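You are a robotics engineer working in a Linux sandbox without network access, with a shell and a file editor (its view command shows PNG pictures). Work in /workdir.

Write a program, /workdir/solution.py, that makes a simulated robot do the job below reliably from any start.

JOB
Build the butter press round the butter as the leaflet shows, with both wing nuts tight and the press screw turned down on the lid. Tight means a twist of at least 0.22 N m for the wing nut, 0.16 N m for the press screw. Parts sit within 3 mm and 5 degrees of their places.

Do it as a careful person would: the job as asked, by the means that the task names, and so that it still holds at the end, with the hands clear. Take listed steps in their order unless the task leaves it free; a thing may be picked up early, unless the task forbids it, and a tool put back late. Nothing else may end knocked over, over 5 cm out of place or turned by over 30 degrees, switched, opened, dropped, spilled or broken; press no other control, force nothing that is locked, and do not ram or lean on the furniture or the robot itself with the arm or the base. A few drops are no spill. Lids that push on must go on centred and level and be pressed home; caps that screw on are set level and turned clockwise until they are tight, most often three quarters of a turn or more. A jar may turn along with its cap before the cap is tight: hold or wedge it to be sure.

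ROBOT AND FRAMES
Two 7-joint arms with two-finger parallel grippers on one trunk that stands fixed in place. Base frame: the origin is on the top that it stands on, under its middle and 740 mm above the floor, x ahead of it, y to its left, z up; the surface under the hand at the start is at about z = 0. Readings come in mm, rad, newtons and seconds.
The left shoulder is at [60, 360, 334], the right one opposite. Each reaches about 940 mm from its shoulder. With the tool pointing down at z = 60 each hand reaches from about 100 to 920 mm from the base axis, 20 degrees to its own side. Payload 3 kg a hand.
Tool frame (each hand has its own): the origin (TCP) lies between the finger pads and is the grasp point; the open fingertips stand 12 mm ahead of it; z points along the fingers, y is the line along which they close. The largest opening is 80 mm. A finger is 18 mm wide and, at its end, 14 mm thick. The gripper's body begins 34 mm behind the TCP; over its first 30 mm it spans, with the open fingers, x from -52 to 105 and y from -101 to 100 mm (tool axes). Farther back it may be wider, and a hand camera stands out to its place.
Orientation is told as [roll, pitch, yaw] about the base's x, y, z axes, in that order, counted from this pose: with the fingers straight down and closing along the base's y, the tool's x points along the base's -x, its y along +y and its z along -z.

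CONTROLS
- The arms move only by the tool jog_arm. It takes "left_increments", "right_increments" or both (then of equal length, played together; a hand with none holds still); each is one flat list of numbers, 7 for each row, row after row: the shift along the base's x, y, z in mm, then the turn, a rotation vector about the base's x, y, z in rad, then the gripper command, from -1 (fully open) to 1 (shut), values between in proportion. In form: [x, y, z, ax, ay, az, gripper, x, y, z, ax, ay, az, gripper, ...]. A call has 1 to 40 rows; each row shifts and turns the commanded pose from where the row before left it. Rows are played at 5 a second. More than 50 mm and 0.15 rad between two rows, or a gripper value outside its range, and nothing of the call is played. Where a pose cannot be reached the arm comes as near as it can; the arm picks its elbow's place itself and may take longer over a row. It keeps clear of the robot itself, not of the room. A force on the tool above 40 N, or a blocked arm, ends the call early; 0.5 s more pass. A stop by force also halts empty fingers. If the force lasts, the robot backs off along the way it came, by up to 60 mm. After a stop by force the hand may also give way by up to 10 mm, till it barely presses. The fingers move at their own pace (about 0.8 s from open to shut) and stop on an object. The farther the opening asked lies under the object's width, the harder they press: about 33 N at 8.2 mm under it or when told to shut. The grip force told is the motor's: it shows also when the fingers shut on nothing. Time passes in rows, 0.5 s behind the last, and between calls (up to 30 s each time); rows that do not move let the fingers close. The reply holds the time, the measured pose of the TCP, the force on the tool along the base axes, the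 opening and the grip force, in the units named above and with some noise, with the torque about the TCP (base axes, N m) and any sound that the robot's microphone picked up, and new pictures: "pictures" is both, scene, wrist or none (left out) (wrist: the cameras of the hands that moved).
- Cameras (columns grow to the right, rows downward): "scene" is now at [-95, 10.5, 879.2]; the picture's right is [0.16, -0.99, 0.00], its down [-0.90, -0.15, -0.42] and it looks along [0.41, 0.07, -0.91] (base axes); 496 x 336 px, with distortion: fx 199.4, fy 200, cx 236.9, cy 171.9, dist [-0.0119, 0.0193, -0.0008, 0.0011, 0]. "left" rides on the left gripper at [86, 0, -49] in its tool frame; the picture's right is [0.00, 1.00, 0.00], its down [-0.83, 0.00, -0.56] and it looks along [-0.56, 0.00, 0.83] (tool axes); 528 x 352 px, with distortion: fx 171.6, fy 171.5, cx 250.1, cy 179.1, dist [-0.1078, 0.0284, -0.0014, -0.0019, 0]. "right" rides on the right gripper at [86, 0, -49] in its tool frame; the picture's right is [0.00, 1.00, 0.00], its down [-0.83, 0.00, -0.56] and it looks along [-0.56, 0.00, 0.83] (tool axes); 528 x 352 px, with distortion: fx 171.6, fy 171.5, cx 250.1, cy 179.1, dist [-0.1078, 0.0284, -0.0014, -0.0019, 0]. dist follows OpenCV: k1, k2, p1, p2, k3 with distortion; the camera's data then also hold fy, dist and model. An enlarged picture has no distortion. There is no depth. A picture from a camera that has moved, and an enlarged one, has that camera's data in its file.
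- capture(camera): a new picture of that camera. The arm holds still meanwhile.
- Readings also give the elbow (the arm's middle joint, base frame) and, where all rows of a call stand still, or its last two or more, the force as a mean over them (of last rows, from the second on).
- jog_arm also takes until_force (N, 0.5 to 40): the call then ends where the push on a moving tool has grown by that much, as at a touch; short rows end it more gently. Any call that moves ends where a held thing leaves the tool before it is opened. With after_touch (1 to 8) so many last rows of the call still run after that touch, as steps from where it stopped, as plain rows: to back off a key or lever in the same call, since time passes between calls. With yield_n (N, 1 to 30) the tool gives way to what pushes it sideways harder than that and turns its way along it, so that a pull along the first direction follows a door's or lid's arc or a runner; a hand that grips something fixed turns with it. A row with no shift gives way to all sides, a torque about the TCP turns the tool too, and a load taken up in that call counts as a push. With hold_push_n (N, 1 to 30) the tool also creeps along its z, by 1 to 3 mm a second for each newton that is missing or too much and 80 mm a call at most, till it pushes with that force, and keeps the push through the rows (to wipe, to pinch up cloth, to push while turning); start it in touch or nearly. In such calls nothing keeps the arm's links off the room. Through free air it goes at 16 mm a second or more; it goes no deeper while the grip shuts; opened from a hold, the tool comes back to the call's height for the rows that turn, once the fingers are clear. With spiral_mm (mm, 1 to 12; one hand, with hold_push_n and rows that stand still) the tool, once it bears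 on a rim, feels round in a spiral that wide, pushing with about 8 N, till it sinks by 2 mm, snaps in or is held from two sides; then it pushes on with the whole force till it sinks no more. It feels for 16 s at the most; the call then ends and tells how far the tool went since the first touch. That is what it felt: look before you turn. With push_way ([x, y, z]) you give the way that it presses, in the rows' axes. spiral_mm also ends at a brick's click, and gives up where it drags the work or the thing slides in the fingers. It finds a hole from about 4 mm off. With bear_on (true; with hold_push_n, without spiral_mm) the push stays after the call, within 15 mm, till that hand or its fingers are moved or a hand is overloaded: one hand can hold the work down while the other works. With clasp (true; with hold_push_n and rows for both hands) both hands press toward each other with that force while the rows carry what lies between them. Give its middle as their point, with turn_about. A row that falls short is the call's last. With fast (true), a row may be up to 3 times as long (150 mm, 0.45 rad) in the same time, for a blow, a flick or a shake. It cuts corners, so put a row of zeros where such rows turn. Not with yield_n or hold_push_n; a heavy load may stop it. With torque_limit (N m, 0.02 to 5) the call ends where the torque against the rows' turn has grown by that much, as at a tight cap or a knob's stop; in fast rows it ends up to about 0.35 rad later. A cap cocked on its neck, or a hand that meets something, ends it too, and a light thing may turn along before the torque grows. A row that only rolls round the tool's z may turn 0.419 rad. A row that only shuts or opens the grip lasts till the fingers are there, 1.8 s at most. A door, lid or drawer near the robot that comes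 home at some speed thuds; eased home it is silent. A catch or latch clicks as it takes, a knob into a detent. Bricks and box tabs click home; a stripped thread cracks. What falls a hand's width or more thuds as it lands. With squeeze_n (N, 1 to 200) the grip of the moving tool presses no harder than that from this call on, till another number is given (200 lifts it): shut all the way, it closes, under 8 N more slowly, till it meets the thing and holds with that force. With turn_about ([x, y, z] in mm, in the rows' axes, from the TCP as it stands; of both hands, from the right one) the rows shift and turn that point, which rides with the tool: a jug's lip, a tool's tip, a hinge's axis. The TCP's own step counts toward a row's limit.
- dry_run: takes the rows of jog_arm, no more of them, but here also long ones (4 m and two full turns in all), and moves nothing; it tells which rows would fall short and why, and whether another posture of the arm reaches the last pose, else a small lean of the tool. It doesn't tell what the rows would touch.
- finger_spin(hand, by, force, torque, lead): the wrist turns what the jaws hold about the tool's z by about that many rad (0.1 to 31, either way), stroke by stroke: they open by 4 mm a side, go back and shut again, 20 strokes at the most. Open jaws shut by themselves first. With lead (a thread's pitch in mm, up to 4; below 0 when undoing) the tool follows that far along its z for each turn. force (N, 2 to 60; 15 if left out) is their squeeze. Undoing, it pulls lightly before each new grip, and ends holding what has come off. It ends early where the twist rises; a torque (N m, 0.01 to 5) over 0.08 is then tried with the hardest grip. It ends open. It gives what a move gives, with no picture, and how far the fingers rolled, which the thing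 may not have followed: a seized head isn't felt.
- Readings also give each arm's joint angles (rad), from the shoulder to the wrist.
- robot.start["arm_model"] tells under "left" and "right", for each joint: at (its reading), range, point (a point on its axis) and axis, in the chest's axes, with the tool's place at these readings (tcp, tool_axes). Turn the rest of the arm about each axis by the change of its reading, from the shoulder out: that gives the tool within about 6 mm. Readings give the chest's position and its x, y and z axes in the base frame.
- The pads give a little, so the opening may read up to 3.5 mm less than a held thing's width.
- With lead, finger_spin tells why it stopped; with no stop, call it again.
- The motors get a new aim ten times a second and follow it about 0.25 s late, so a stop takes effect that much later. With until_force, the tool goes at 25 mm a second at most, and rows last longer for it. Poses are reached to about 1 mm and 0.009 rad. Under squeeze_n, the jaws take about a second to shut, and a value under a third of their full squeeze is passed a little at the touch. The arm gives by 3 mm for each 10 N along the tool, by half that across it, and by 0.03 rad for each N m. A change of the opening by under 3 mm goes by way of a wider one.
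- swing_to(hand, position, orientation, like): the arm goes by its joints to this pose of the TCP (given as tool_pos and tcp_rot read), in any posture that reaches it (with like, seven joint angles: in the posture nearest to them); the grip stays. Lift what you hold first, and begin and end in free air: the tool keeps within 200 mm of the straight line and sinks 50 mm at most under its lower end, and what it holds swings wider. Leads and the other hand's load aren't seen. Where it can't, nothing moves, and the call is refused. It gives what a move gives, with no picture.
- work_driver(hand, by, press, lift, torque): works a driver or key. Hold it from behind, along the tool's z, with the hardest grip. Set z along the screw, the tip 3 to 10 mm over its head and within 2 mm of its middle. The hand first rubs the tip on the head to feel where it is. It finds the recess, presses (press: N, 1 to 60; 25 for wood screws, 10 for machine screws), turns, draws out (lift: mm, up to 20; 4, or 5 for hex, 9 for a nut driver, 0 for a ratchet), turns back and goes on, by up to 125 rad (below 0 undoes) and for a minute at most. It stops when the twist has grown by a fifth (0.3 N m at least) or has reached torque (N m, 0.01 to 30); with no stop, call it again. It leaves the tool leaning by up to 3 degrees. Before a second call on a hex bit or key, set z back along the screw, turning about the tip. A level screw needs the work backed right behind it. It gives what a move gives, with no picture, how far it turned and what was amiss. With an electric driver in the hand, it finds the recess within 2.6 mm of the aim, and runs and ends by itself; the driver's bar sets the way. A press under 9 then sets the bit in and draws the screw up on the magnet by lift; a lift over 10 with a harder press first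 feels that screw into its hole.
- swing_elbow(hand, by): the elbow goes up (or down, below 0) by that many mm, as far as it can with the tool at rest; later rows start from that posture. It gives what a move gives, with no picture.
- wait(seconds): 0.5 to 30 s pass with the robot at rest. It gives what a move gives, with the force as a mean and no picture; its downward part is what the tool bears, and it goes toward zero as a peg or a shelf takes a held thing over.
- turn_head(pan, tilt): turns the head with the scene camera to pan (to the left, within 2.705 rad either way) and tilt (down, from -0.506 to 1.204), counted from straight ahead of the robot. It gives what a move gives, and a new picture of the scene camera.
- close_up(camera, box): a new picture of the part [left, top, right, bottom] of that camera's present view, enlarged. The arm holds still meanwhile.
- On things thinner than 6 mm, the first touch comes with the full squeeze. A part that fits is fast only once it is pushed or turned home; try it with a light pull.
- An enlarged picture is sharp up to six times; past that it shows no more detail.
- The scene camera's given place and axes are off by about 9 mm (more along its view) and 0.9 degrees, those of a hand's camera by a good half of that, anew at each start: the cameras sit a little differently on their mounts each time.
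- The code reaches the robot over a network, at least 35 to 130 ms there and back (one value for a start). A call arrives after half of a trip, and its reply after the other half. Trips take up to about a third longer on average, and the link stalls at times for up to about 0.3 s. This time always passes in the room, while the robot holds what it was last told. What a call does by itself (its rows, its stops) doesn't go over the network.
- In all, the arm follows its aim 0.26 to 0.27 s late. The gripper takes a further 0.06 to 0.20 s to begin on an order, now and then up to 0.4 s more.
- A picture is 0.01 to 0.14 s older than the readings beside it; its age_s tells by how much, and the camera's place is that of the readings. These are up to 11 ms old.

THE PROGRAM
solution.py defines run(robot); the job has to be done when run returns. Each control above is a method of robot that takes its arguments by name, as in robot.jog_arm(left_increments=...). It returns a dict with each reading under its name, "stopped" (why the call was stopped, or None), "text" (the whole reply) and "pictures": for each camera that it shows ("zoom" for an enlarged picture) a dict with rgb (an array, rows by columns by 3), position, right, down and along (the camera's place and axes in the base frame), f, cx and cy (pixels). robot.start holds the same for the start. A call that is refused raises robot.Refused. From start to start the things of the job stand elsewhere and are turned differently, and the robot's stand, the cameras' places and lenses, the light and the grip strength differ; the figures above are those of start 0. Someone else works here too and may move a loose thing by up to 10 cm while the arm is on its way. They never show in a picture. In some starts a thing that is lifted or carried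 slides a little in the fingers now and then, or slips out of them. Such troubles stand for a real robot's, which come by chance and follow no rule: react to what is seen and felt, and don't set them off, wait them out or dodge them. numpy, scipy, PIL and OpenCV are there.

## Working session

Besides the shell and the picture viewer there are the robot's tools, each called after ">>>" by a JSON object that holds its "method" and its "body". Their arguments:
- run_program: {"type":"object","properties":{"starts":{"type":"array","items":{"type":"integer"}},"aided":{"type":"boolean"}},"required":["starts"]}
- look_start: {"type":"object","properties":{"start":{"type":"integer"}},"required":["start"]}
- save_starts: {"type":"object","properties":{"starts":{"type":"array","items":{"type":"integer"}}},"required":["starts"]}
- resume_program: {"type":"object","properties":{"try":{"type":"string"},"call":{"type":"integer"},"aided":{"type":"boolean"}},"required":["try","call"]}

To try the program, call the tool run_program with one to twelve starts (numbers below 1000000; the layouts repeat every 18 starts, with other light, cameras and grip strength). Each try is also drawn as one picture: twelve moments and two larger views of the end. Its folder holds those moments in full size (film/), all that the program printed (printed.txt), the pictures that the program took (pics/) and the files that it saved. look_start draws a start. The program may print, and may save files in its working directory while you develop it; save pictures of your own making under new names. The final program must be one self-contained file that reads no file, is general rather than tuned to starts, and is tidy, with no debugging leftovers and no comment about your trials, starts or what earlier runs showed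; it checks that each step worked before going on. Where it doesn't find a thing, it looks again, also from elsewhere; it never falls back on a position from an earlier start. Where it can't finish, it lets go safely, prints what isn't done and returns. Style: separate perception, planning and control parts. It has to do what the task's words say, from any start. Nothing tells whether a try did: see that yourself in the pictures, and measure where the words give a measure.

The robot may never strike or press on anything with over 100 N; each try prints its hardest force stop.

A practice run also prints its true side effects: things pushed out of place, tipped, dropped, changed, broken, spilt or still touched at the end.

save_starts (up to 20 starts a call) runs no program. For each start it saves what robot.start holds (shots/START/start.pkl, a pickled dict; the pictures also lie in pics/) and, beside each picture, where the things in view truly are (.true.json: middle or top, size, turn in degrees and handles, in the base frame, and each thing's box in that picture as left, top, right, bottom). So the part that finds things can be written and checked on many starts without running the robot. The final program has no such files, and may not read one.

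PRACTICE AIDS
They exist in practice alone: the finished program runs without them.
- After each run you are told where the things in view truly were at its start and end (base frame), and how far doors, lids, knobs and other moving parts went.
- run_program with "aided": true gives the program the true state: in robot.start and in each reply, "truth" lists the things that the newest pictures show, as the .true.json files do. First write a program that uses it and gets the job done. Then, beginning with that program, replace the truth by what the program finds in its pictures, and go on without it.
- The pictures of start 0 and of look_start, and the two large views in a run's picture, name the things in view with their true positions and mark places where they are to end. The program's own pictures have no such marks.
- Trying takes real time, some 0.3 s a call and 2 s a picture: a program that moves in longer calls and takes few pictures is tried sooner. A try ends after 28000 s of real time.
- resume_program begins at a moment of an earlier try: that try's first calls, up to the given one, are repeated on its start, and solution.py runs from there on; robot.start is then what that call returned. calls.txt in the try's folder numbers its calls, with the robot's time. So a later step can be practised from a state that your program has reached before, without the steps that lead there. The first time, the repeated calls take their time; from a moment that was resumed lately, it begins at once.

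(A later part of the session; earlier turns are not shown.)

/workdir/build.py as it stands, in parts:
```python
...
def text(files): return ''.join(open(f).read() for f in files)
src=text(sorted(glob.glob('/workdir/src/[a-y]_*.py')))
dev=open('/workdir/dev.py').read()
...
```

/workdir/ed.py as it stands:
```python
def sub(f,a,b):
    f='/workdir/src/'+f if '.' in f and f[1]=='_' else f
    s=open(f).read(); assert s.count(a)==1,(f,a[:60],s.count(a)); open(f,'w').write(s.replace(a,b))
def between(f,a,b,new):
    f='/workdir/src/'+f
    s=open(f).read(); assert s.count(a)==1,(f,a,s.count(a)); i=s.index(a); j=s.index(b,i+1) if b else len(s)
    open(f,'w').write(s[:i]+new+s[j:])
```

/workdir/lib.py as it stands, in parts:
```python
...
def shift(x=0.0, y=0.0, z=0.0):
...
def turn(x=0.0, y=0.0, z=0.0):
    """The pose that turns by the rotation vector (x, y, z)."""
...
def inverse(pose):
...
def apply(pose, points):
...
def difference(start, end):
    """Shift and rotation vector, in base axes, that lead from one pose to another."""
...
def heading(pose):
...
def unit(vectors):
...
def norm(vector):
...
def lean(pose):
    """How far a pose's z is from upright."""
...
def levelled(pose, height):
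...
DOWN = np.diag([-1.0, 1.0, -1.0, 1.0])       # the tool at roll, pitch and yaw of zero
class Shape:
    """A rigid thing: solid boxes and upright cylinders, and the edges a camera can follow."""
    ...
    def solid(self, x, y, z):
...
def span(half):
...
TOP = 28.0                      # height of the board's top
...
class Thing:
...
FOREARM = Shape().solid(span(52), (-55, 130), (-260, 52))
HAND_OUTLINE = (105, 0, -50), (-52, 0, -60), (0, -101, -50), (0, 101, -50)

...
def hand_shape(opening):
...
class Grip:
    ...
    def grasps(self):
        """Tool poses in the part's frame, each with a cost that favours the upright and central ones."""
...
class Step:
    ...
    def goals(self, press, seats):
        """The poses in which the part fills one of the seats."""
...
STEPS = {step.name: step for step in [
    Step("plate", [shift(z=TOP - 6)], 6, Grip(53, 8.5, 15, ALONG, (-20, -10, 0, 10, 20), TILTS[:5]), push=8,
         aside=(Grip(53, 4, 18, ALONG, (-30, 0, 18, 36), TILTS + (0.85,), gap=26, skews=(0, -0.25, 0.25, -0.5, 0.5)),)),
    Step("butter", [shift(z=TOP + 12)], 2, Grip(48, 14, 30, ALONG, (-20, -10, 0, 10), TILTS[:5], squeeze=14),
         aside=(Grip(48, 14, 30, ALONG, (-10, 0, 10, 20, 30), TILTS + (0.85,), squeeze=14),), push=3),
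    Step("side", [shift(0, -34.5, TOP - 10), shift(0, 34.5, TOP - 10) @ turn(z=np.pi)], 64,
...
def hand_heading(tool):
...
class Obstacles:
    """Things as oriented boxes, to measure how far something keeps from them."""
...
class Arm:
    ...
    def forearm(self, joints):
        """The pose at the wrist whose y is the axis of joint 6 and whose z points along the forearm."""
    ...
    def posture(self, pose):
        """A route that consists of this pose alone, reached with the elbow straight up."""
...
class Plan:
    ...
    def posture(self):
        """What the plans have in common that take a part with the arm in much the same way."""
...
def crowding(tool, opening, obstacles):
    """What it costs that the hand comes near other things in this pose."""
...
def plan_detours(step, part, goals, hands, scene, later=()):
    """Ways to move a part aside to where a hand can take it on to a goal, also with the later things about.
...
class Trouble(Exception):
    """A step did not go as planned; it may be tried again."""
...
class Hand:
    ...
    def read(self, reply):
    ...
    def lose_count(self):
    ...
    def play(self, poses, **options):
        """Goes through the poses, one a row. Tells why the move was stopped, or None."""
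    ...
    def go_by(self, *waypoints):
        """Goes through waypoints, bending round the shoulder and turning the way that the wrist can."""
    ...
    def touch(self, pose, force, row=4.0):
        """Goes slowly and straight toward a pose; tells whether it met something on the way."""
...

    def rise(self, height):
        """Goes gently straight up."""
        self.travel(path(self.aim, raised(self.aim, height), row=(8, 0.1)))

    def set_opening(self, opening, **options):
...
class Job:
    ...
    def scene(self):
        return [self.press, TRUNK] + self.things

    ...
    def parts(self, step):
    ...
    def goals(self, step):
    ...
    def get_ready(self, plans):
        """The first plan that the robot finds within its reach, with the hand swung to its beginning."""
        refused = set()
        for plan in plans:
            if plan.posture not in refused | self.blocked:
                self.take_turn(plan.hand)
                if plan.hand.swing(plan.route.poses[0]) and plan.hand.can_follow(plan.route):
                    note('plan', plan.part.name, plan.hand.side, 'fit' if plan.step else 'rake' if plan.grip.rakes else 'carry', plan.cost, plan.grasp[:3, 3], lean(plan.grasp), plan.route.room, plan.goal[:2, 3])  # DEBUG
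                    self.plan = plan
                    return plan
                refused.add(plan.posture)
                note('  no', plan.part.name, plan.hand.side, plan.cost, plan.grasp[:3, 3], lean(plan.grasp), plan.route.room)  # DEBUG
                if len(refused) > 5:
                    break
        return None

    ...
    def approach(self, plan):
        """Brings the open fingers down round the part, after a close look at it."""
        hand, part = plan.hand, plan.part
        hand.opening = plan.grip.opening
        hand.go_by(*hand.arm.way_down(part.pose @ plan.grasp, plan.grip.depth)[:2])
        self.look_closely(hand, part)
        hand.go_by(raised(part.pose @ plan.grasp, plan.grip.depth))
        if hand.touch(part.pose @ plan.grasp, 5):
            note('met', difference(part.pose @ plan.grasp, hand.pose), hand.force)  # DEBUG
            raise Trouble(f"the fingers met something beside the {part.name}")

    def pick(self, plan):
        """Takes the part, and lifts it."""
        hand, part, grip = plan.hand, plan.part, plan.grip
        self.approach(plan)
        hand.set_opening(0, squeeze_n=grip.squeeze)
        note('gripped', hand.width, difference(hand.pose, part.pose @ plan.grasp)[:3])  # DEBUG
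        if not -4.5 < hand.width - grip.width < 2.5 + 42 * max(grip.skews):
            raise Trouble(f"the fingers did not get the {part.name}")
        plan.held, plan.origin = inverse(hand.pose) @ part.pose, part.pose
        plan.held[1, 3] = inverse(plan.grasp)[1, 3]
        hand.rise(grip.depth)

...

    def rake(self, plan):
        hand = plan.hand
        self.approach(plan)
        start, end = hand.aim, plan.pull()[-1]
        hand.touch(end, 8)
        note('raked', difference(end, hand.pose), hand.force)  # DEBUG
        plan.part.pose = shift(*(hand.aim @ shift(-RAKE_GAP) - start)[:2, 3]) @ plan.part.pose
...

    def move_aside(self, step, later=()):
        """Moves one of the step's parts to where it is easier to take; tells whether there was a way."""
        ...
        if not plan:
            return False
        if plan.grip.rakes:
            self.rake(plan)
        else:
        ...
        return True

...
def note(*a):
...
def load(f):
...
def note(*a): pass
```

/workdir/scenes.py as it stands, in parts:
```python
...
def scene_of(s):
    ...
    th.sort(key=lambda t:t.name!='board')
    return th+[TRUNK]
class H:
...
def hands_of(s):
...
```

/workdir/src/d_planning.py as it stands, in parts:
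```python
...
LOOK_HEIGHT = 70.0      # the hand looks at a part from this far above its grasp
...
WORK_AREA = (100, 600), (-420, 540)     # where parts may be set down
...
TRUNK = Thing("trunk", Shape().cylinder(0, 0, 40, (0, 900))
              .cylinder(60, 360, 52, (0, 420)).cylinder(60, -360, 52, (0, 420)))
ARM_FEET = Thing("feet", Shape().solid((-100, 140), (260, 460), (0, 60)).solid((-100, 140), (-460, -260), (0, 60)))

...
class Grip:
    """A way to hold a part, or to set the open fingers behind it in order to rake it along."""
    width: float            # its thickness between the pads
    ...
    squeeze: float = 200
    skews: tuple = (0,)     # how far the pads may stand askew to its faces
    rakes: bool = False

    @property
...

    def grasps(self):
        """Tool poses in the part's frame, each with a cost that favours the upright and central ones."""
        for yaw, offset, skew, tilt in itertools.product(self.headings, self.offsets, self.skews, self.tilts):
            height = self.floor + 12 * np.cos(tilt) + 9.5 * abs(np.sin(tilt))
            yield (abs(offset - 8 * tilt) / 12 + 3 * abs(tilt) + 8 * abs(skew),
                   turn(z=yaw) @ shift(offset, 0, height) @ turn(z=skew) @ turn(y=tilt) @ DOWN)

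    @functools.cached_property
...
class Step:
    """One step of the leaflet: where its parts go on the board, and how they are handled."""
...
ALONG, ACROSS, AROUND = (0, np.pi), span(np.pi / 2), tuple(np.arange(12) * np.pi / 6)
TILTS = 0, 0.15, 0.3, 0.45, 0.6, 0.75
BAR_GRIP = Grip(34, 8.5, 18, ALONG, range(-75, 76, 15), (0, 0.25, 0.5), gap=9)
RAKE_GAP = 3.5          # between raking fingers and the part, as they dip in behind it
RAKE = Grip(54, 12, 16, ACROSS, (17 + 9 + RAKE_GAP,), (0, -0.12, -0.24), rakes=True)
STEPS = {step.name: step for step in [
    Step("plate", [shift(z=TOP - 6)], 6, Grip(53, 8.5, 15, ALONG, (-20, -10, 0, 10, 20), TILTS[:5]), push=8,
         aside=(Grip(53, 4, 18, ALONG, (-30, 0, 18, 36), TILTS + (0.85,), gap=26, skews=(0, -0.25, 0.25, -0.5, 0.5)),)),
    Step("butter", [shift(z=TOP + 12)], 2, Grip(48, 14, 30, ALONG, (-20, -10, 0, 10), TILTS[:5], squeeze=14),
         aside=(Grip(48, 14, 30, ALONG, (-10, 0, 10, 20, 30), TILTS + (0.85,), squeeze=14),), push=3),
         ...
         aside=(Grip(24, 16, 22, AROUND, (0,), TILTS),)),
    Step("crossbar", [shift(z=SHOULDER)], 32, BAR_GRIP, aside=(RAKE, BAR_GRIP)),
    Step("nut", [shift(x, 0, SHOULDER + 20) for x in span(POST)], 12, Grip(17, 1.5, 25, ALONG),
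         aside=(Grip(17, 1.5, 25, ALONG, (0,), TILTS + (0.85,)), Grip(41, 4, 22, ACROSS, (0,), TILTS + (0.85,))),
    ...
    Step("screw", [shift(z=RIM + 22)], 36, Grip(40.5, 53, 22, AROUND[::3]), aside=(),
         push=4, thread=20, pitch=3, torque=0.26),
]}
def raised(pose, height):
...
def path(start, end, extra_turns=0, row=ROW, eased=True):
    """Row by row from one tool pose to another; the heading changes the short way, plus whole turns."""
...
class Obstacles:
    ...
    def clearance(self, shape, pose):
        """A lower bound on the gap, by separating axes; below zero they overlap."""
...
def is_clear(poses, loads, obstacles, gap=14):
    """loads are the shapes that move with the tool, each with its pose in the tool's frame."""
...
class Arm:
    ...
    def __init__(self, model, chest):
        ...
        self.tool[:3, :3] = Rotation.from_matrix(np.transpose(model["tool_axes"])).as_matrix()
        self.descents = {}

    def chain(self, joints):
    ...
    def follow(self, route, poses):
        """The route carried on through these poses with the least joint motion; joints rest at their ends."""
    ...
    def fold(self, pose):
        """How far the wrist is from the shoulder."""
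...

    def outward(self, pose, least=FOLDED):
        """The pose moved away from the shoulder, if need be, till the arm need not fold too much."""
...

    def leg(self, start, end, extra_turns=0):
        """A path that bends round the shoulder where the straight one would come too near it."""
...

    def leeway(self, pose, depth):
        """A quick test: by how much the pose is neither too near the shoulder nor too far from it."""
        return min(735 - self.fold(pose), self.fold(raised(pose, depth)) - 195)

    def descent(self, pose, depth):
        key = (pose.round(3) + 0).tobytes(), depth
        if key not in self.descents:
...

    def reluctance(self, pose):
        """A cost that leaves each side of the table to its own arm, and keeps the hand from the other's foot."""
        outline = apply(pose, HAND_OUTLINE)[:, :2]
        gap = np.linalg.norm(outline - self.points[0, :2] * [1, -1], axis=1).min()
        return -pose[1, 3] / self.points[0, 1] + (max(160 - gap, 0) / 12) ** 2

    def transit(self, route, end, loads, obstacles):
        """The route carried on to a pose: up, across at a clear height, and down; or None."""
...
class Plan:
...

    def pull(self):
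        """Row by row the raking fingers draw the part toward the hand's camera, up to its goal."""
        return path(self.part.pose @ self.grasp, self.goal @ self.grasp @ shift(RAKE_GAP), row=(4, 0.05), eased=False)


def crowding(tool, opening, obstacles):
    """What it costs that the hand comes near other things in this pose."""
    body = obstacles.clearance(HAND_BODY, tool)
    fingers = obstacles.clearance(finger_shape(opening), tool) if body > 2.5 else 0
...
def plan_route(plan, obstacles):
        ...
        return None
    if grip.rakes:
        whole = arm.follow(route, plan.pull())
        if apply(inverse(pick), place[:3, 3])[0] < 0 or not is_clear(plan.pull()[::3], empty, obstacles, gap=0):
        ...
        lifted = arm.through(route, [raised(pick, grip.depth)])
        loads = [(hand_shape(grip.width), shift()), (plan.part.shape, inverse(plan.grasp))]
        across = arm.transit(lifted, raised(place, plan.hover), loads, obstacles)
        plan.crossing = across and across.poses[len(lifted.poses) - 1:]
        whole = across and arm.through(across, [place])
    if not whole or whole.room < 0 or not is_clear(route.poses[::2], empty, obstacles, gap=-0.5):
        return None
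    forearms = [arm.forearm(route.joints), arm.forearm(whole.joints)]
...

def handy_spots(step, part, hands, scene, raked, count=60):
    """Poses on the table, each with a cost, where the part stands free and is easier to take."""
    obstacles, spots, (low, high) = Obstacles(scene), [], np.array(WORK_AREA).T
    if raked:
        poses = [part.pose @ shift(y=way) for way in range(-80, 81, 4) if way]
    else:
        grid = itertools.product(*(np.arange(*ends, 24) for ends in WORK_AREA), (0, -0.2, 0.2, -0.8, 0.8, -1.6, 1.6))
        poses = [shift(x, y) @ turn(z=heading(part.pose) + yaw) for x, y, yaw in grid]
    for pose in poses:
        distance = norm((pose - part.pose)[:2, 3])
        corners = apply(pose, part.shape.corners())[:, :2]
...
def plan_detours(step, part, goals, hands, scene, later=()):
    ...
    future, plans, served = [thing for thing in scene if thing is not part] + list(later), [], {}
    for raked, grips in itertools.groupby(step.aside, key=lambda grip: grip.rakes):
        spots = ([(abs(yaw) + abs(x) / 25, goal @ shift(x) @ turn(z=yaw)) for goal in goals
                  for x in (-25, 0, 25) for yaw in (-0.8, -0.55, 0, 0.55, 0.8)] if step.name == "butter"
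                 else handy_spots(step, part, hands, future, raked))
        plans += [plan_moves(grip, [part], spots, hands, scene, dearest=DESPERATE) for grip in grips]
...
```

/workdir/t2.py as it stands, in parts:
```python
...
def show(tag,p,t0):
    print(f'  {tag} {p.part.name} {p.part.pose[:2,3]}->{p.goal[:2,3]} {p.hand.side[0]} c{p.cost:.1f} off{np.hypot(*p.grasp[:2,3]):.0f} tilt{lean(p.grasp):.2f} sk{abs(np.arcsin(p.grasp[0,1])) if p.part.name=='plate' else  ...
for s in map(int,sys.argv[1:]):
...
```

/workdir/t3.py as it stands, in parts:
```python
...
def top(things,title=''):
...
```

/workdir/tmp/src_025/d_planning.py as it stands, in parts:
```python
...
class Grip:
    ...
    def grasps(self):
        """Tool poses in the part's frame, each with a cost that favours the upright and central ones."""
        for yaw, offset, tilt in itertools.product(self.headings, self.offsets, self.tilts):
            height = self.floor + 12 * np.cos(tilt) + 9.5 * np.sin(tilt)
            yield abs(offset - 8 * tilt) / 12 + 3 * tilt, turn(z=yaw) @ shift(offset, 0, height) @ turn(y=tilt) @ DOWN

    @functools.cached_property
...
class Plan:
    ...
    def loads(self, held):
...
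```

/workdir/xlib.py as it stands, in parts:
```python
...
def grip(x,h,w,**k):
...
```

```bash
cd /workdir; ./lg 027_start115 | grep -v -E "still 0\.[5-9]| off " | grep -A60 -E "plan crossbar .* fit" | cut -c1-210 | head -50; echo; ./lg 027_start113 | grep -B6 -A8 -m1 TROUBLE | grep -v -E "still 0\.[5-9]| off "| cut -c1-250
```

```text
 341  726.1 plan crossbar right fit 0.30 [0.00 0.00 22.5] 0.25 0.10 [338.3 31.3]
 343  729.2 close look 0.72 [-0.33 -0.16] <crossbar [315.9 -324.3 0.00] -9.8 err [-0.14 -0.27 -1.00] 0.2 t0> v343
 346  734.5 gripped 34.0 [0.16 0.03 0.18]
 348  738.6 stop stopped in row 11 (right hand): the held thing left the tool; the commanded pose is now the measured one [316.2 -322.7 209.7] [-0.40 0.40 0.30] [-0.02 -0.03 0.02]
 348  738.6 TROUBLE the part slipped out of the fingers [[-60.4 879.9 420.4] [316.2 -322.7 209.7]]
 363  763.8   still 0.42 <nut [243.9 -358.3 -0.00] 105.6 err [0.94 5.7 0.25] -6.4 t0>
 363  763.8   still 0.14 <crossbar [320.3 -326.0 0.00] -10.0 err [0.25 19.0 -1.00] 6.0 t0>
 363  763.8 refound crossbar <crossbar [319.7 -345.6 -0.00] 163.9 err [-0.26 -0.63 -1.00] -0.1 t0>
 363  763.8 refound nut <nut [243.5 -363.3 -0.00] 111.1 err [0.55 0.75 0.25] -0.9 t0>
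 368  778.8 plan crossbar right fit 1.17 [-15.0 0.00 22.5] 0.25 0.15 [338.2 32.2]
 370  781.8 close look 0.71 [0.24 0.40] <crossbar [320.0 -345.2 0.00] 164.1 err [-0.02 -0.23 -1.00] 0.1 t0> v370
 373  787.4 gripped 33.7 [0.11 0.56 -0.12]
 375  791.8 stop stopped in row 12 (right hand): the held thing left the tool; the commanded pose is now the measured one [334.5 -340.4 209.8] [-0.20 0.20 -0.20] [-0.02 0.01 0.01]
 375  791.8 TROUBLE the part slipped out of the fingers [[-60.6 880.2 419.6] [334.5 -340.4 209.8]]
 390  814.5   still 0.00 <crossbar [320.0 -345.2 0.00] 164.1 err [6.0 23.8 -7.0] 1.1 t90>
 390  814.5   still 0.17 <nut [244.3 -362.0 0.00] 116.5 err [2.33 13.0 0.25] -67.5 t0>
 390  814.5 refound crossbar None
 390  814.5 refound nut <nut [242.5 -375.1 -0.00] 4.1 err [0.53 -0.14 0.25] 0.1 t0>
 406  845.8 refound crossbar None
 422  874.0 refound crossbar None
<run_path>.Trouble: it was tried too often

 422  874.0 END 1371.9 161.2

 198  429.1 insert [0.90 0.21 0.64](1 3 -3) [0.80 -0.40 1.30] [-0.01 0.02 0.03]
 202  433.2 verify 0.89 [-0.04 -0.21 -0.84](-1 7 -2) v202 <clamp [291.7 117.2 62.2] 104.4 err [-0.39 0.31 -1.84] -0.6 t0> <board [309.1 48.9 0.00] 104.5 err [0.12 -0.07 0.00] -0.5 t0>
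 210  451.9 plan clamp left fit 4.5 [0.00 15.0 45.1] 0.60 0.99 [326.8 -19.3]
 212  455.2 close look 0.88 [-2.15 -0.90] <clamp [258.2 -121.7 -0.00] 95.8 err [-0.75 -0.72 -0.00] -0.2 t0> v212
 215  459.4 gripped 12.3 [0.23 -0.94 -0.43]
 217  463.2 stop stopped in row 10 (left hand): the held thing left the tool; the commanded pose is now the measured one [245.8 -121.4 225.3] [0.40 -0.50 -0.20] [0.03 -0.02 0.01]
 217  463.2 TROUBLE the part slipped out of the fingers [[245.8 -121.4 225.3] [-59.1 -879.8 420.6]]
 237  503.5   still 0.09 <clamp [263.7 -124.0 -0.00] 98.0 err [36.7 15.0 11.0] 28.0 t90>
```

```bash
cd /workdir; ./lg 027_start119 | grep -v -E "still 0\.[5-9]| off " | cut -c1-230 | head -60
```

```text
  24   50.5 calibrated [0.78 0.74 0.75 0.82 0.81 0.81] [[0.58 -0.44 -2.24](1 -1 21) [1.91 -2.71 -2.46](9 -1 -1)] <board [312.9 38.4 -0.00] 91.6 err [0.90 0.38 -0.00] -0.4 t0>
  43  112.0 plan plate right carry 8.2 [-30.0 0.00 16.0] 0.00 0.90 [172.0 180.0]
  45  116.1 close look 0.89 [-0.92 -1.36] <plate [162.5 231.3 -0.00] 68.8 err [0.51 0.33 -0.00] -0.2 t0> v45
  48  121.6 gripped 54.3 [-0.53 -0.34 -0.40]
  52  127.7 set down [0.70 -0.05 0.13](0 -4 -2)
  56  131.4 close look 0.89 [-3.9 1.69] <plate [168.8 181.6 -0.00] 89.2 err [0.81 0.64 -0.00] -0.8 t0> v56
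  59  139.2 plan plate right fit 2.15 [10.0 0.00 21.8] 0.15 1.08 [312.7 38.5]
  61  143.0 close look 0.94 [-0.36 -0.22] <plate [168.5 181.4 -0.00] 89.2 err [0.45 0.42 -0.00] -0.8 t0> v61
  64  148.2 gripped 52.3 [-0.61 0.41 -0.32]
  66  153.0 TEXT jog_arm heard: thud
  66  153.0 stop stopped in row 15 (right hand): the held thing left the tool; the commanded pose is now the measured one [307.3 54.3 159.6] [0.20 0.20 0.20] [0.00 0.01 0.02]
  66  153.0 TROUBLE the part slipped out of the fingers [[-59.9 879.9 420.3] [307.3 54.3 159.6]]
  82  178.9   still 0.46 <screw [466.9 -331.2 8.0] -87.3 err [-0.06 -0.17 -0.85] -0.3 t0>
  82  178.9   still 0.18 <plate [168.1 183.7 -0.00] 91.2 err [-31.9 16.7 -0.00] 28.2 t0>
  82  178.9 refound screw <screw [466.9 -331.2 8.0] -87.2 err [-0.06 -0.17 -0.85] -0.2 t0>
  82  178.9 refound plate <plate [201.8 168.2 -0.00] 62.8 err [1.84 1.21 -0.00] -0.2 t0>
  84  195.8 plan plate left carry 6.2 [-36.0 0.00 18.3] 0.30 0.15 [172.0 156.0]
  86  199.5 close look 0.92 [-1.27 -0.82] <plate [200.6 167.4 -0.00] 62.8 err [0.57 0.39 -0.00] -0.2 t0> v86
  89  205.0 gripped 54.7 [-0.01 0.38 0.27]
  93  211.9 set down [-0.18 -0.28 0.31](-2 3 -0)
  97  215.7 close look 0.39 [5.8 1.71] <plate [177.6 157.4 0.00] 67.0 err [-3.4 0.44 0.00] 5.0 t0> v97
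  97  215.7 TROUBLE the plate is not where it was [[170.3 100.3 76.2] [-60.8 -880.0 419.8]]
 116  254.1 press moved 0.83 <board [319.4 29.3 0.00] 90.9 err [0.40 0.30 0.00] -0.1 t0>
 116  254.1   still 0.46 <screw [467.1 -331.1 8.0] -87.2 err [0.10 -0.15 -0.85] -0.2 t0>
 116  254.1   still 0.42 <plate [174.1 157.8 0.00] 72.1 err [-6.9 0.80 0.00] 10.1 t0>
 116  254.1 refound screw <screw [467.1 -331.1 8.0] -87.3 err [0.08 -0.15 -0.85] -0.3 t0>
 116  254.1 refound plate <plate [181.9 158.0 -0.00] 61.8 err [0.92 1.00 -0.00] -0.2 t0>
 122  276.3 plan plate right fit 2.23 [-10.0 0.00 21.8] 0.15 0.26 [319.4 29.3]
 124  280.1 close look 0.92 [-0.37 -0.75] <plate [181.5 157.3 0.00] 62.0 err [0.55 0.25 0.00] -0.0 t0> v124
 127  285.5 gripped 52.2 [0.45 -0.18 0.28]
 131  296.6 sight 0.92 [0.26 0.53] [-0.84 -0.66 -0.19](0 -2 -1) v131 <plate [318.6 29.7 36.9] -88.9 err [0.59 -0.38 -0.05] 0.1 t0>
 135  302.8 insert [0.49 0.13 4.2](4 -2 2) [-0.70 -0.70 1.20] [-0.02 0.01 -0.01]
 137  304.1 sight 0.92 [0.13 0.00] [-0.66 -0.74 -0.55](1 -2 -1) v137 <plate [320.0 29.4 37.1] -88.9 err [0.98 0.40 0.13] 0.1 t0>
 139  307.9 insert [-0.06 0.52 5.2](-1 2 1) [0.50 -0.40 0.50] [-0.02 -0.05 0.04]
 141  309.0 sight 0.91 [-0.18 0.13] [-1.08 -0.44 -0.10](0 -5 1) v141 <plate [320.0 30.7 36.2] -89.0 err [0.02 0.65 0.16] -0.0 t0>
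 143  312.8 insert [-0.25 -0.24 5.2](-4 -2 -1) [-0.10 -1.20 1.00] [0.06 0.00 0.03]
 145  314.0 sight 0.91 [0.08 -0.01] [-0.61 -0.62 -0.49](0 -2 -1) v145 <plate [319.4 30.5 37.2] -88.9 err [0.36 -0.39 0.18] 0.1 t1>
 148  318.7 insert [-0.30 0.22 0.21](2 -0 1) [-0.80 -1.30 0.20] [0.01 -0.03 0.00]
 152  322.2 verify 0.81 [0.01 0.14 0.69](-2 6 1) v152 <plate [319.4 28.8 22.7] -88.9 err [0.38 -0.19 0.69] 0.1 t0> <board [319.5 28.7 0.00] 91.0 err [0.54 -0.26 0.00] 0.0 t0>
 159  347.2 plan crossbar left carry 7.4 [0.00 0.00 20.5] 0.00 0.32 [388.0 228.0]
 161  350.1 close look 0.72 [-0.78 1.10] <crossbar [464.1 110.8 0.00] 87.8 err [0.07 0.83 -1.00] -0.2 t0> v161
 164  355.4 gripped 34.2 [0.27 -0.27 -0.50]
 168  366.1 set down [0.20 -0.40 4.2](2 -2 -3)
 172  370.0 close look 0.74 [0.91 0.45] <crossbar [389.1 228.1 0.00] 179.1 err [0.11 0.05 -1.00] 0.1 t0> v172
 175  383.7 plan butter left carry 5.5 [0.00 0.00 29.3] 0.75 0.07 [320.0 3.7]
 177  386.9 close look 0.62 [-0.49 0.31] <butter [245.3 459.3 4.0] 101.5 err [0.26 0.28 -0.50] -1.5 t0> v177
 180  392.7 gripped 48.1 [0.26 -0.12 0.06]
 182  402.5 stop stopped in row 37 (left hand): the force on the tool passed its limit at 40 N (the readings are from after the stop); the commanded pose is now the measured one [320.9 4.9 88.5] [-0.50 0.80 -2.40] [0.00 0.02 0.00]
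 182  402.5 TROUBLE the hand met something on its way [[320.9 4.9 88.5] [-59.4 -879.4 420.2]]
 186  415.9 set down [-0.15 0.58 -0.10](4 -2 4)
 206  452.2   still 0.39 <screw [467.5 -330.5 8.0] -87.3 err [0.53 0.50 -0.85] -0.3 t0>
 206  452.2 refound screw <screw [467.6 -330.5 8.0] -87.2 err [0.57 0.47 -0.85] -0.2 t0>
 208  463.3 plan butter left carry 5.9 [-10.0 0.00 29.1] 0.85 0.15 [319.7 4.3]
 210  466.5 close look 0.64 [0.54 0.50] <butter [246.2 459.4 4.0] 101.1 err [1.20 0.38 -0.50] 0.1 t0> v210
 212  470.5 met [-0.43 -0.37 5.3](1 -3 -4) [0.30 0.70 -0.40]
 212  470.5 TROUBLE the fingers met something beside the butter [[247.7 449.2 38.4] [-60.1 -879.9 420.0]]
 231  504.2   still 0.47 <screw [467.1 -330.9 8.0] -87.2 err [0.11 0.07 -0.85] -0.2 t0>
 231  504.2 refound screw <screw [467.1 -330.9 8.0] -87.3 err [0.11 0.06 -0.85] -0.3 t0>
 233  514.5 plan butter left carry 5.9 [-10.0 0.00 29.1] 0.85 0.15 [319.8 4.4]
 235  517.7 close look 0.65 [0.48 0.70] <butter [246.0 457.8 4.0] 100.9 err [0.98 0.80 -0.50] -0.1 t0> v235
```

```bash
cd /workdir; cp -r src tmp/src_027; cat > tmp/p1.py <<'E'
from ed import *
sub('d_planning','''ARM_FEET = Thing(''','''WALL = Thing("wall", Shape().solid((700, 900), span(1500), (0, 900)))       # behind the leaflets
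ARM_FEET = Thing(''')
sub('d_planning','''    """A way to hold a part, or to set the open fingers behind it in order to rake it along."""''','''    """A way to hold a part, or to set the fingertips on top of it in order to drag it along."""''')
sub('d_planning','''    skews: tuple = (0,)     # how far the pads may stand askew to its faces
    rakes: bool = False
''','''    drags: bool = False
''')
sub('d_planning','''        for yaw, offset, skew, tilt in itertools.product(self.headings, self.offsets, self.skews, self.tilts):
            height = self.floor + 12 * np.cos(tilt) + 9.5 * abs(np.sin(tilt))
            yield (abs(offset - 8 * tilt) / 12 + 3 * abs(tilt) + 8 * abs(skew),
                   turn(z=yaw) @ shift(offset, 0, height) @ turn(z=skew) @ turn(y=tilt) @ DOWN)
''','''        for yaw, offset, tilt in itertools.product(self.headings, self.offsets, self.tilts):
            height = self.floor + 12 * np.cos(tilt) + 9.5 * abs(np.sin(tilt))
            yield abs(offset - 8 * tilt) / 12 + 3 * abs(tilt), turn(z=yaw) @ shift(offset, 0, height) @ turn(y=tilt) @ DOWN
''')
between('d_planning','RAKE_GAP = 3.5','    Step("butter"','''STEPS = {step.name: step for step in [
    Step("plate", [shift(z=TOP - 6)], 6, Grip(53, 8.5, 15, ALONG, (-20, -10, 0, 10, 20), TILTS[:5]), push=8,
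         aside=(Grip(14, 18, 10, AROUND, (0, 12), gap=0, drags=True), Grip(53, 4, 18, ALONG, (-20, 0, 20), TILTS[:4]))),
''')
sub('d_planning','aside=(RAKE, BAR_GRIP)),','''
         aside=(Grip(54, 20, 10, ACROSS, (0,), (0, -0.15), gap=0, drags=True), BAR_GRIP)),''')
sub('d_planning','32, BAR_GRIP, \n','32, BAR_GRIP,\n')
sub('d_planning','thread=20, pitch=3','thread=17, pitch=4')
between('d_planning','    def outward(self','    def leg(','''    def berth(self, pose):
        """How much nearer the hand may come to the other arm's column, which is wider at the top."""
        gap = np.linalg.norm(apply(pose, HAND_OUTLINE)[:, :2] - self.neighbour[:2], axis=1).min()
        return gap - np.interp(pose[2, 3], (110, 210), (98, 150))

    def outward(self, pose, least=FOLDED):
        """The pose moved, if need be, till the arm need not fold too much and keeps clear of the other."""
        for _ in range(8):
            lack, source = max((least - self.fold(pose), self.points[0]), (-self.berth(pose), self.neighbour),
                               key=lambda pair: pair[0])
            if lack < 0.3:
                break
            pose = shift(*lack * unit((pose[:3, 3] - source) * [1, 1, 0])) @ pose
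        return pose

''')
sub('d_planning','''        self.descents = {}
''','''        self.neighbour = self.points[0] * [1, -1, 1]        # the other shoulder
        self.descents = {}
''')
between('d_planning','    def leeway(self','    def descent(','''    def leeway(self, pose, depth):
        """A quick test: by how much the pose is neither too near a shoulder nor too far from its own."""
        above = raised(pose, depth)
        return min(735 - self.fold(pose), self.fold(above) - 195, 1.5 * self.berth(above))

''')
between('d_planning','    def reluctance(self','    def transit(','''    def reluctance(self, pose):
        """A cost that leaves each side of the table to its own arm, and keeps the hand from the other's foot."""
        return -pose[1, 3] / self.points[0, 1] + (max(45 - self.berth(pose), 0) / 14) ** 2

''')
between('d_planning','    def pull(self)','\n\ndef crowding','''    def pull(self):
        """Row by row the fingers drag the part to its goal."""
        return path(self.part.pose @ self.grasp, self.goal @ self.grasp, row=(5, 0.04), eased=False)
''')
between('d_planning','    if grip.rakes:\n        whole','    else:\n        arrival','''    loads = [(hand_shape(grip.width), shift()), (plan.part.shape, inverse(plan.grasp))]
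    if grip.drags:
        whole = arm.follow(route, plan.pull())
        if not is_clear(plan.pull()[::-2], loads, obstacles, min(obstacles.clearance(loads[1][0], plan.part.pose), 2) - 0.1):
            return None
''')
sub('d_planning','''        loads = [(hand_shape(grip.width), shift()), (plan.part.shape, inverse(plan.grasp))]
        across''','''        across''')
sub('d_planning','hands, scene, raked, count=60','hands, scene, dragged, count=60')
sub('d_planning','''    if raked:
        poses = [part.pose @ shift(y=way) for way in range(-80, 81, 4) if way]
    else:
        grid = itertools.product(*(np.arange(*ends, 24) for ends in WORK_AREA), (0, -0.2, 0.2, -0.8, 0.8, -1.6, 1.6))
        poses = [shift(x, y) @ turn(z=heading(part.pose) + yaw) for x, y, yaw in grid]
    for pose in poses:
''','''    if dragged:
        grid = itertools.product(*(np.arange(-99, 100, 9) + at for at in part.pose[:2, 3]), (0, -0.15, 0.15, -0.4, 0.4))
    else:
        grid = itertools.product(*(np.arange(*ends, 24) for ends in WORK_AREA), (0, -0.2, 0.2, -0.8, 0.8, -1.6, 1.6))
    for x, y, yaw in grid:
        pose = shift(x, y) @ turn(z=heading(part.pose) + yaw)
''')
sub('d_planning','for raked, grips in itertools.groupby(step.aside, key=lambda grip: grip.rakes):','for dragged, grips in itertools.groupby(step.aside, key=lambda grip: grip.drags):')
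sub('d_planning','future, raked))','future, dragged))')
sub('b_kit','HAND_OUTLINE = (105, 0, -50), (-52, 0, -60), (0, -101, -50), (0, 101, -50)','HAND_OUTLINE = [(105, 0, -50), (-52, 0, -60)] + [(x, y, -60) for x in span(28) for y in (-101, -55, 55, 101)]')
sub('f_job','return [self.press, TRUNK] + self.things','return [self.press, TRUNK, WALL] + self.things')
sub('f_job',"'rake' if plan.grip.rakes","'drag' if plan.grip.drags")
sub('f_job','''        if hand.touch(part.pose @ plan.grasp, 5):
            note('met', difference(part.pose @ plan.grasp, hand.pose), hand.force)  # DEBUG
            raise Trouble(f"the fingers met something beside the {part.name}")

''','''
''')
sub('f_job','Brings the open fingers down round the part, after a close look at it.','Brings the open fingers over the part, after a close look at it.')
sub('f_job','''        self.approach(plan)
        hand.set_opening(0, squeeze_n=grip.squeeze)
''','''        self.approach(plan)
        if hand.touch(part.pose @ plan.grasp, 5):
            note('met', difference(part.pose @ plan.grasp, hand.pose), hand.force)  # DEBUG
            raise Trouble(f"the fingers met something beside the {part.name}")
        hand.set_opening(0, squeeze_n=grip.squeeze)
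''')
sub('f_job',' < 2.5 + 42 * max(grip.skews):',' < 2.5:')
between('f_job','    def rake(self, plan):','    def move_aside','''    def drag(self, plan):
        """Sets the fingertips on the part, and slides it over the mat."""
        hand, part = plan.hand, plan.part
        self.approach(plan)
        if not hand.touch(raised(part.pose @ plan.grasp, -4), 2, row=2):
            raise Trouble(f"the {part.name} is not where it was")
        held = inverse(hand.pose) @ part.pose
        hand.bear(path(hand.aim, plan.goal @ inverse(held), row=(5, 0.04), eased=False), 5)
        part.pose = levelled(hand.pose @ held, part.pose[2, 3])
        note('dragged', difference(plan.goal, part.pose), hand.force)  # DEBUG
        hand.rise(plan.grip.depth)
        hand.go_by(hand.arm.outward(raised(hand.aim, LOOK_HEIGHT - plan.grip.depth)))

''')
sub('f_job','''        if plan.grip.rakes:
            self.rake(plan)''','''        if plan.grip.drags:
            self.drag(plan)''')
sub('e_control','''    def rise(self''','''    def bear(self, poses, force):
        """Goes through the poses while the fingertips keep pressing on what is under them."""
        self.play([self.aim] * 3 + poses, hold_push_n=force, push_way=[0, 0, -1])
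        self.lose_count()

    def rise(self''')
E
python tmp/p1.py; sed -i 's/rakes/drags/g; s/'"'rake'"'/'"'drag'"'/g' t2.py; sed -i 's/return th+\[TRUNK\]/return th+[TRUNK,WALL]/' scenes.py; sed -i "s/ sk{abs(np.arcsin(p.grasp\[0,1\])) if p.part.name=='plate' else 0:.2f}//" t2.py; grep -n "def pull" -B2 -A5 src/d_planning.py; ./allplan
```

```text
358-        return self.hand, *(self.part.pose[:2, 3] / 20).round(), *self.grasp[:3, :3].round(2).flat
359-
360:    def pull(self):
361-        """Row by row the raking fingers draw the part toward the hand's camera, up to its goal."""
362-        return path(self.part.pose @ self.grasp, self.goal @ self.grasp @ shift(RAKE_GAP), row=(4, 0.05), eased=False)
363-
364-
365-def crowding(tool, opening, obstacles):
 |Traceback (most recent call last): | File "/workdir/t2.py", line 7, in <module> | scene=scene_of(s); hands=hands_of(s); B=scene[0]; print('start',s); T0=time.time() | File "/workdir/scenes.py", line 16, in scene_of | return th+[TRUNK,WALL] | ^^^^ |NameError: name 'WALL' is not defined |Traceback (most recent call last): | File "/workdir/t2.py", line 7, in <module> | scene=scene_of(s); hands=hands_of(s); B=scene[0]; print('start',s); T0=time.time() | File "/workdir/scenes.py", line 16, in scene_of | return th+[TRUNK,WALL] | ^^^^ |NameError: name 'WALL' is not definedTraceback (most recent call last):
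  File "/workdir/tmp/p1.py", line 2, in <module>
    sub('d_planning','''ARM_FEET = Thing(''','''WALL = Thing("wall", Shape().solid((700, 900), span(1500), (0, 900)))       # behind the leaflets
    ~~~^^^^^^^^^^^^^^^^^^^^^^^^^^^^^^^^^^^^^^^^^^^^^^^^^^^^^^^^^^^^^^^^^^^^^^^^^^^^^^^^^^^^^^^^^^^^^^^^^^^^^^^^^^^^^^^^^^^^^^^^^^^^^^^^^^^^^^^^^^
    ARM_FEET = Thing(''')
    ^^^^^^^^^^^^^^^^^^^^^
  File "/workdir/ed.py", line 3, in sub
    s=open(f).read(); assert s.count(a)==1,(f,a[:60],s.count(a)); open(f,'w').write(s.replace(a,b))
      ~~~~^^^
FileNotFoundError: [Errno 2] No such file or directory: 'd_planning'
```

```bash
cd /workdir; cat ed.py; cat > ed.py <<'E'
def _f(f): return f if '/' in f else '/workdir/src/'+f+('' if f.endswith('.py') else '.py')
def sub(f,a,b):
    f=_f(f); s=open(f).read(); assert s.count(a)==1,(f,a[:60],s.count(a)); open(f,'w').write(s.replace(a,b))
def between(f,a,b,new):
    f=_f(f); s=open(f).read(); assert s.count(a)==1,(f,a[:60],s.count(a)); i=s.index(a); j=len(s) if b is None else s.index(b,i+1)
    open(f,'w').write(s[:i]+new+s[j:])
E
PYTHONPATH=. python tmp/p1.py && ./allplan
```

```text
def sub(f,a,b):
    f='/workdir/src/'+f if '.' in f and f[1]=='_' else f
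    s=open(f).read(); assert s.count(a)==1,(f,a[:60],s.count(a)); open(f,'w').write(s.replace(a,b))
def between(f,a,b,new):
    f='/workdir/src/'+f
    s=open(f).read(); assert s.count(a)==1,(f,a,s.count(a)); i=s.index(a); j=s.index(b,i+1) if b else len(s)
    open(f,'w').write(s[:i]+new+s[j:])

0: | drag plate [258 298]->[267 289] r c1.9 room0.88 16s | drag crossbar [463 74]->[445 20] l c3.3 room0.78 8s | fit butter [237 472]->[291 64] l c8.5 tilt0.45 room0.00 2s | fit clamp [169 -180]->[303 133] l c9.4 off35 tilt0.60 room0.69 0s | CARRY nut [167 -255]->[196 -228] r c3.4 tilt0.75 room0.13 13s | total 47
1: | drag crossbar [496 72]->[451 90] l c0.2 room0.81 10s | total 19
2: | CARRY butter [241 462]->[278 27] l c7.7 tilt0.85 room0.07 3s | CARRY nut [186 -235]->[196 -204] r c3.1 tilt0.75 room0.16 13s | CARRY nut [328 -360]->[388 -372] r c-0.4 tilt0.15 room0.15 12s | total 39
3: | drag crossbar [493 60]->[439 69] l c0.3 room0.85 16s | CARRY crossbar [439 69]->[148 108] r c4.2 room0.83 10s | CARRY nut [249 -316]->[268 -300] l c2.2 room0.77 12s | total 45
4: | fit plate [203 275]->[317 53] r c11.6 off10 room0.90 0s | CARRY crossbar [469 56]->[316 276] r c12.4 off45 tilt0.25 room0.78 11s | total 26
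5: | drag crossbar [462 98]->[444 179] l c1.1 room0.72 10s | CARRY nut [215 -337]->[244 -252] r c5.8 tilt0.85 room0.14 11s | total 33
6: | drag crossbar [462 57]->[426 30] l c0.3 room0.88 17s | CARRY crossbar [426 30]->[148 84] r c3.9 room0.79 14s | fit clamp [273 -125]->[325 116] l c12.0 off35 tilt0.60 room0.94 11s | total 55
7: | drag plate [157 219]->[157 165] r c3.8 room0.95 18s | drag crossbar [475 35]->[457 134] l c12.2 room0.81 8s | CARRY butter [230 475]->[338 8] l c3.6 tilt0.60 room0.07 7s | CARRY nut [245 -358]->[292 -348] r c4.3 tilt0.85 room0.25 10s | total 51
8: | CARRY crossbar [476 -2]->[148 84] r c12.4 off75 tilt0.25 room1.04 8s | fit nut [244 -320]->[336 181] l c8.0 room0.19 0s | CARRY nut [144 -248]->[172 -204] r c3.8 tilt0.85 room0.15 12s | total 29
9: | drag crossbar [477 -3]->[459 -30] r c8.4 room0.74 9s | total 22
10: | drag crossbar [473 9]->[455 -36] l c4.2 room0.64 9s | fit nut [234 -273]->[330 167] l c8.3 room0.20 0s | CARRY nut [187 -265]->[220 -228] r c3.5 tilt0.75 room0.14 13s | total 32
11: | drag plate [162 231]->[162 186] r c5.2 room0.99 11s | drag crossbar [464 110]->[446 146] l c1.5 room0.79 10s | CARRY butter [245 459]->[313 13] l c5.9 off10 tilt0.85 room0.13 7s | CARRY nut [211 -275]->[244 -276] r c3.3 tilt0.75 room0.16 14s | total 54
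12: | drag plate [215 288]->[278 297] r c5.0 room0.87 11s | CARRY butter [239 474]->[265 43] l c5.7 tilt0.75 room0.07 7s | fit nut [157 -242]->[245 -38] l c10.3 room0.87 0s | CARRY nut [340 -354]->[388 -372] r c-0.3 tilt0.15 room0.14 13s | total 41
13: | drag crossbar [492 35]->[456 -28] l c2.5 room0.93 16s | CARRY crossbar [456 -28]->[172 60] r c4.0 room0.76 7s | fit nut [260 -325]->[346 187] l c7.2 room0.22 0s | fit nut [203 -238]->[338 -29] l c10.6 room1.01 0s | total 31
14: | NONE plate [array([179., 279])] 10 | drag crossbar [470 -11]->[434 43] r c0.7 room0.85 17s | CARRY crossbar [434 43]->[364 228] l c2.1 room0.19 10s | fit clamp [298 -132]->[324 -17] r c9.5 off35 tilt0.60 room0.16 0s | CARRY nut [167 -223]->[172 -204] r c3.1 tilt0.75 room0.20 12s | fit nut [172 -204]->[266 152] l c7.3 room0.00 1s | total 60
15: | CARRY plate [193 299]->[220 252] r c14.1 off20 room0.93 12s | CARRY butter [298 456]->[293 70] l c4.9 off30 tilt0.30 room0.09 2s | fit nut [259 -333]->[298 -63] l c9.5 room0.68 0s | CARRY nut [150 -245]->[124 -180] r c3.7 tilt0.75 room0.13 14s | total 35
16: | drag plate [242 287]->[179 215] r c3.9 room0.92 36s | drag crossbar [456 20]->[438 92] l c3.9 room0.68 8s | CARRY nut [156 -231]->[388 -276] r c4.6 tilt0.75 room0.13 20s | total 77
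17: | CARRY plate [194 291]->[196 228] r c10.1 off20 room0.94 11s | CARRY crossbar [442 110]->[244 -108] l c5.9 room0.78 8s | CARRY nut [222 -329]->[244 -300] r c4.6 tilt0.85 room0.11 13s | total 49
```

```bash
cd /workdir; cat > t15.py <<'E'
from scenes import *
np.set_printoptions(precision=1,suppress=True,linewidth=200)
for s in 14,15,17:
    scene=scene_of(s); hands=hands_of(s); part=[t for t in scene if t.name=='plate'][0]; g=STEPS['plate'].aside[0]
    ob=Obstacles([t for t in scene if t is not part]); arm=hands[1].arm
    for c,gr in g.grasps():
        pick=part.pose@gr
        if arm.berth(pick)>-8:
            r=arm.descent(pick,g.depth)
            print(s,pick[:2,3],'%.2f'%hand_heading(pick),'berth %.0f'%arm.berth(pick),'crowd %.1f'%crowding(pick,g.opening,ob),'room %.2f'%r.room,min(ob.clearance(hand_shape(14),p) for p in r.poses))
E
python t15.py
```

```text
14 [191. 280.] 0.09 berth -5 crowd 0.0 room -1.00 18.72908100873496
14 [179. 279.] 2.18 berth -1 crowd 0.0 room -1.00 12.18503051988867
14 [179. 279.] 2.71 berth -5 crowd 0.0 room -1.00 20.978551321914864
15 [197.5 287.9] -1.19 berth -8 crowd 0.0 room -1.00 18.687788757771244
15 [193. 299.] 2.48 berth -1 crowd 0.0 room -1.00 19.369824320055997
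15 [193. 299.] 3.00 berth -0 crowd 0.0 room -1.00 29.464271476678327
17 [198.7 280. ] -1.17 berth 1 crowd 0.0 room -1.00 159.99999999983999
17 [194. 291.] 2.50 berth 2 crowd 0.0 room 0.94 25.718967217437097
17 [194. 291.] 3.02 berth 6 crowd 0.0 room 0.94 31.46056327244446
17 [182.1 292.5] 3.02 berth -5 crowd 0.0 room -1.00 19.460563272456483
```

```bash
cd /workdir; python - <<'E'
from ed import *
sub('d_planning','AROUND, (0, 12), gap=0','AROUND, (0, -14), gap=0')
E
./allplan 4 12 14 15 16 17
```

```text
4: | fit plate [203 275]->[317 53] r c11.6 off10 room0.90 0s | CARRY crossbar [469 56]->[316 276] r c12.4 off45 tilt0.25 room0.78 10s | total 23
12: | drag plate [215 288]->[278 297] r c4.3 off14 room0.87 11s | CARRY butter [239 474]->[265 43] l c5.7 tilt0.75 room0.07 6s | fit nut [157 -242]->[245 -38] l c10.3 room0.87 0s | CARRY nut [340 -354]->[388 -372] r c-0.3 tilt0.15 room0.14 12s | total 40
14: | drag plate [179 279]->[278 261] r c9.9 off14 room0.97 11s | drag crossbar [470 -11]->[434 43] r c0.7 room0.85 16s | CARRY crossbar [434 43]->[364 228] l c2.1 room0.19 9s | fit clamp [298 -132]->[324 -17] r c9.5 off35 tilt0.60 room0.16 0s | CARRY nut [167 -223]->[172 -204] r c3.1 tilt0.75 room0.20 13s | fit nut [172 -204]->[266 152] l c7.3 room0.00 1s | total 59
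15: | drag plate [193 299]->[238 290] r c8.8 off14 room0.89 11s | CARRY butter [298 456]->[293 70] l c4.9 off30 tilt0.30 room0.09 2s | fit nut [259 -333]->[298 -63] l c9.5 room0.68 0s | CARRY nut [150 -245]->[124 -180] r c3.7 tilt0.75 room0.13 13s | total 33
16: | drag plate [242 287]->[179 215] r c3.9 room0.92 34s | drag crossbar [456 20]->[438 92] l c3.9 room0.68 8s | CARRY nut [156 -231]->[388 -276] r c4.6 tilt0.75 room0.13 19s | total 75
17: | drag plate [194 291]->[239 300] r c7.2 off14 room0.86 12s | CARRY crossbar [442 110]->[244 -108] l c5.9 room0.78 8s | CARRY nut [222 -329]->[244 -300] r c4.6 tilt0.85 room0.11 12s | total 48
```

```bash
cd /workdir; ls runs/027_start119 runs/027_start119/film; sed -n '180,184p' runs/027_start119/calls.txt | cut -c1-300; cat > t16.py <<'E'
from dv import *
import glob
np.set_printoptions(precision=1,suppress=True,linewidth=200)
job,n=load('runs/027_start119/state172.pkl')
step=STEPS['butter']; part=job.parts(step)[0]
for h in job.hands: h.arm.neighbour=h.arm.points[0]*[1,-1,1]
p=next(plan_detours(step,part,job.goals(step),job.hands,job.scene))
print(p.cost,p.goal[:3,3],heading(p.goal),heading(job.press.pose),p.grasp[:3,3],lean(p.grasp))
arm=p.hand.arm; r=arm.posture(p.route.poses[0])
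for k,pose in enumerate(p.route.poses):
    r=arm.follow(r,[pose])
    if k>len(p.route.poses)-22:
        f=arm.forearm(r.joints)
        best=min((Obstacles([t]).clearance(hand_shape(48),pose),t.name) for t in job.scene if t is not part)
        bf=min((Obstacles([t]).clearance(FOREARM,f),t.name) for t in job.scene if t is not part and t is not TRUNK)
        print(k,pose[:3,3],pose[:3,2],'%.2f'%hand_heading(pose),'%.1f %s'%best,'%.1f %s'%bf,f[:3,3],r.joints)
E
python t16.py
```

```text
runs/027_start119:
calls.txt
film
film.png
log.txt
pics
printed.txt
solution.py
state172.pkl
state37.pkl
views.pkl

runs/027_start119/film:
00_0s.png
01_23s.png
02_51s.png
03_68s.png
04_123s.png
05_154s.png
06_207s.png
07_263s.png
08_334s.png
09_403s.png
10_503s.png
11_632s.png
180 392.7 s jog_arm
181 394.7 s jog_arm
182 402.5 s jog_arm
183 403.5 s jog_arm
184 411.6 s jog_arm
5.544612336953535 [320.    3.7  40. ] 1.0390972639803568 1.5890972639803569 [ 0.   0.  29.3] 0.75
34 [363.1 294.6 218.3] [-0.  -0.7 -0.7] 1.52 121.0 side 263.3 side [302.6 395.5 410. ] [-0.  -0.5 -0.1  2.9  0.8  1.   0.8]
35 [366.5 269.9 218.3] [-0.1 -0.7 -0.7] 1.49 121.0 side 258.1 side [308.4 373.  409.5] [ 0.  -0.4 -0.1  2.9  0.9  1.   0.8]
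36 [365.2 246.1 218.3] [-0.1 -0.7 -0.7] 1.46 106.6 board 254.6 board [309.5 351.5 409.1] [ 0.1 -0.4 -0.1  2.9  0.9  1.   0.9]
37 [363.8 222.4 218.3] [-0.1 -0.7 -0.7] 1.44 91.1 board 240.5 board [310.9 329.9 408.6] [ 0.1 -0.4 -0.   2.9  1.   1.   0.9]
38 [354.1 181.2 218.3] [-0.1 -0.7 -0.7] 1.37 63.4 board 217.4 board [307.1 292.6 407.9] [ 0.2 -0.4  0.   2.9  1.   0.9  0.9]
39 [340.3 148.4 218.3] [-0.2 -0.7 -0.7] 1.32 45.0 board 200.2 board [299.6 262.9 407.5] [ 0.3 -0.4  0.1  2.9  1.1  0.9  0.9]
40 [325.2 123.7 218.3] [-0.2 -0.6 -0.7] 1.26 45.0 board 188.1 board [291.  240.6 407.3] [ 0.3 -0.4  0.1  2.9  1.1  0.9  0.9]
41 [310.8 105.9 218.3] [-0.2 -0.6 -0.7] 1.20 50.6 board 182.9 board [282.8 224.5 407.3] [ 0.4 -0.4  0.2  2.9  1.1  0.9  0.9]
42 [311.1  78.9 218.3] [-0.3 -0.6 -0.7] 1.16 57.0 board 175.1 board [288.8 198.7 407.3] [ 0.4 -0.3  0.2  2.8  1.1  0.9  0.9]
43 [314.2  52.8 218.3] [-0.3 -0.6 -0.7] 1.12 57.0 board 164.4 board [296.7 173.8 407.1] [ 0.4 -0.3  0.2  2.7  1.2  0.9  0.9]
44 [316.7  31.8 218.3] [-0.3 -0.6 -0.7] 1.08 62.5 board 154.4 board [303.  153.8 406.8] [ 0.4 -0.2  0.3  2.7  1.1  0.9  0.9]
45 [318.5  16.4 218.3] [-0.3 -0.6 -0.7] 1.06 74.7 board 146.2 board [307.6 139.1 406.5] [ 0.4 -0.2  0.3  2.6  1.1  0.9  0.9]
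46 [319.6   6.9 218.3] [-0.3 -0.6 -0.7] 1.04 78.5 board 140.9 board [310.5 130.1 406.2] [ 0.5 -0.1  0.3  2.6  1.1  0.9  0.9]
47 [320.    3.7 218.3] [-0.3 -0.6 -0.7] 1.04 76.6 board 139.1 board [311.4 127.1 406.1] [ 0.5 -0.1  0.3  2.6  1.1  0.9  0.9]
48 [320.    3.7 208.9] [-0.3 -0.6 -0.7] 1.04 69.7 board 135.3 board [311.9 125.4 397.9] [ 0.5 -0.1  0.3  2.6  1.1  0.9  0.9]
49 [320.    3.7 183.3] [-0.3 -0.6 -0.7] 1.04 51.0 board 123.1 board [313.6 120.6 375.4] [ 0.5 -0.   0.3  2.6  1.2  0.8  0.8]
50 [320.    3.7 148.3] [-0.3 -0.6 -0.7] 1.04 29.3 board 102.3 board [316.7 113.7 344.5] [0.5 0.1 0.3 2.6 1.3 0.8 0.7]
51 [320.    3.7 113.3] [-0.3 -0.6 -0.7] 1.04 14.0 board 77.6 board [320.5 106.7 313.3] [0.5 0.2 0.3 2.6 1.3 0.7 0.6]
52 [320.    3.7  87.6] [-0.3 -0.6 -0.7] 1.04 8.5 board 57.7 board [323.8 101.7 290.1] [0.5 0.3 0.3 2.5 1.4 0.7 0.6]
53 [320.    3.7  78.3] [-0.3 -0.6 -0.7] 1.04 8.5 board 50.1 board [325.1  99.9 281.6] [0.5 0.3 0.3 2.5 1.4 0.7 0.5]
54 [320.    3.7  69.3] [-0.3 -0.6 -0.7] 1.04 8.5 board 42.6 board [326.4  98.2 273.3] [0.5 0.3 0.3 2.5 1.4 0.6 0.5]
```

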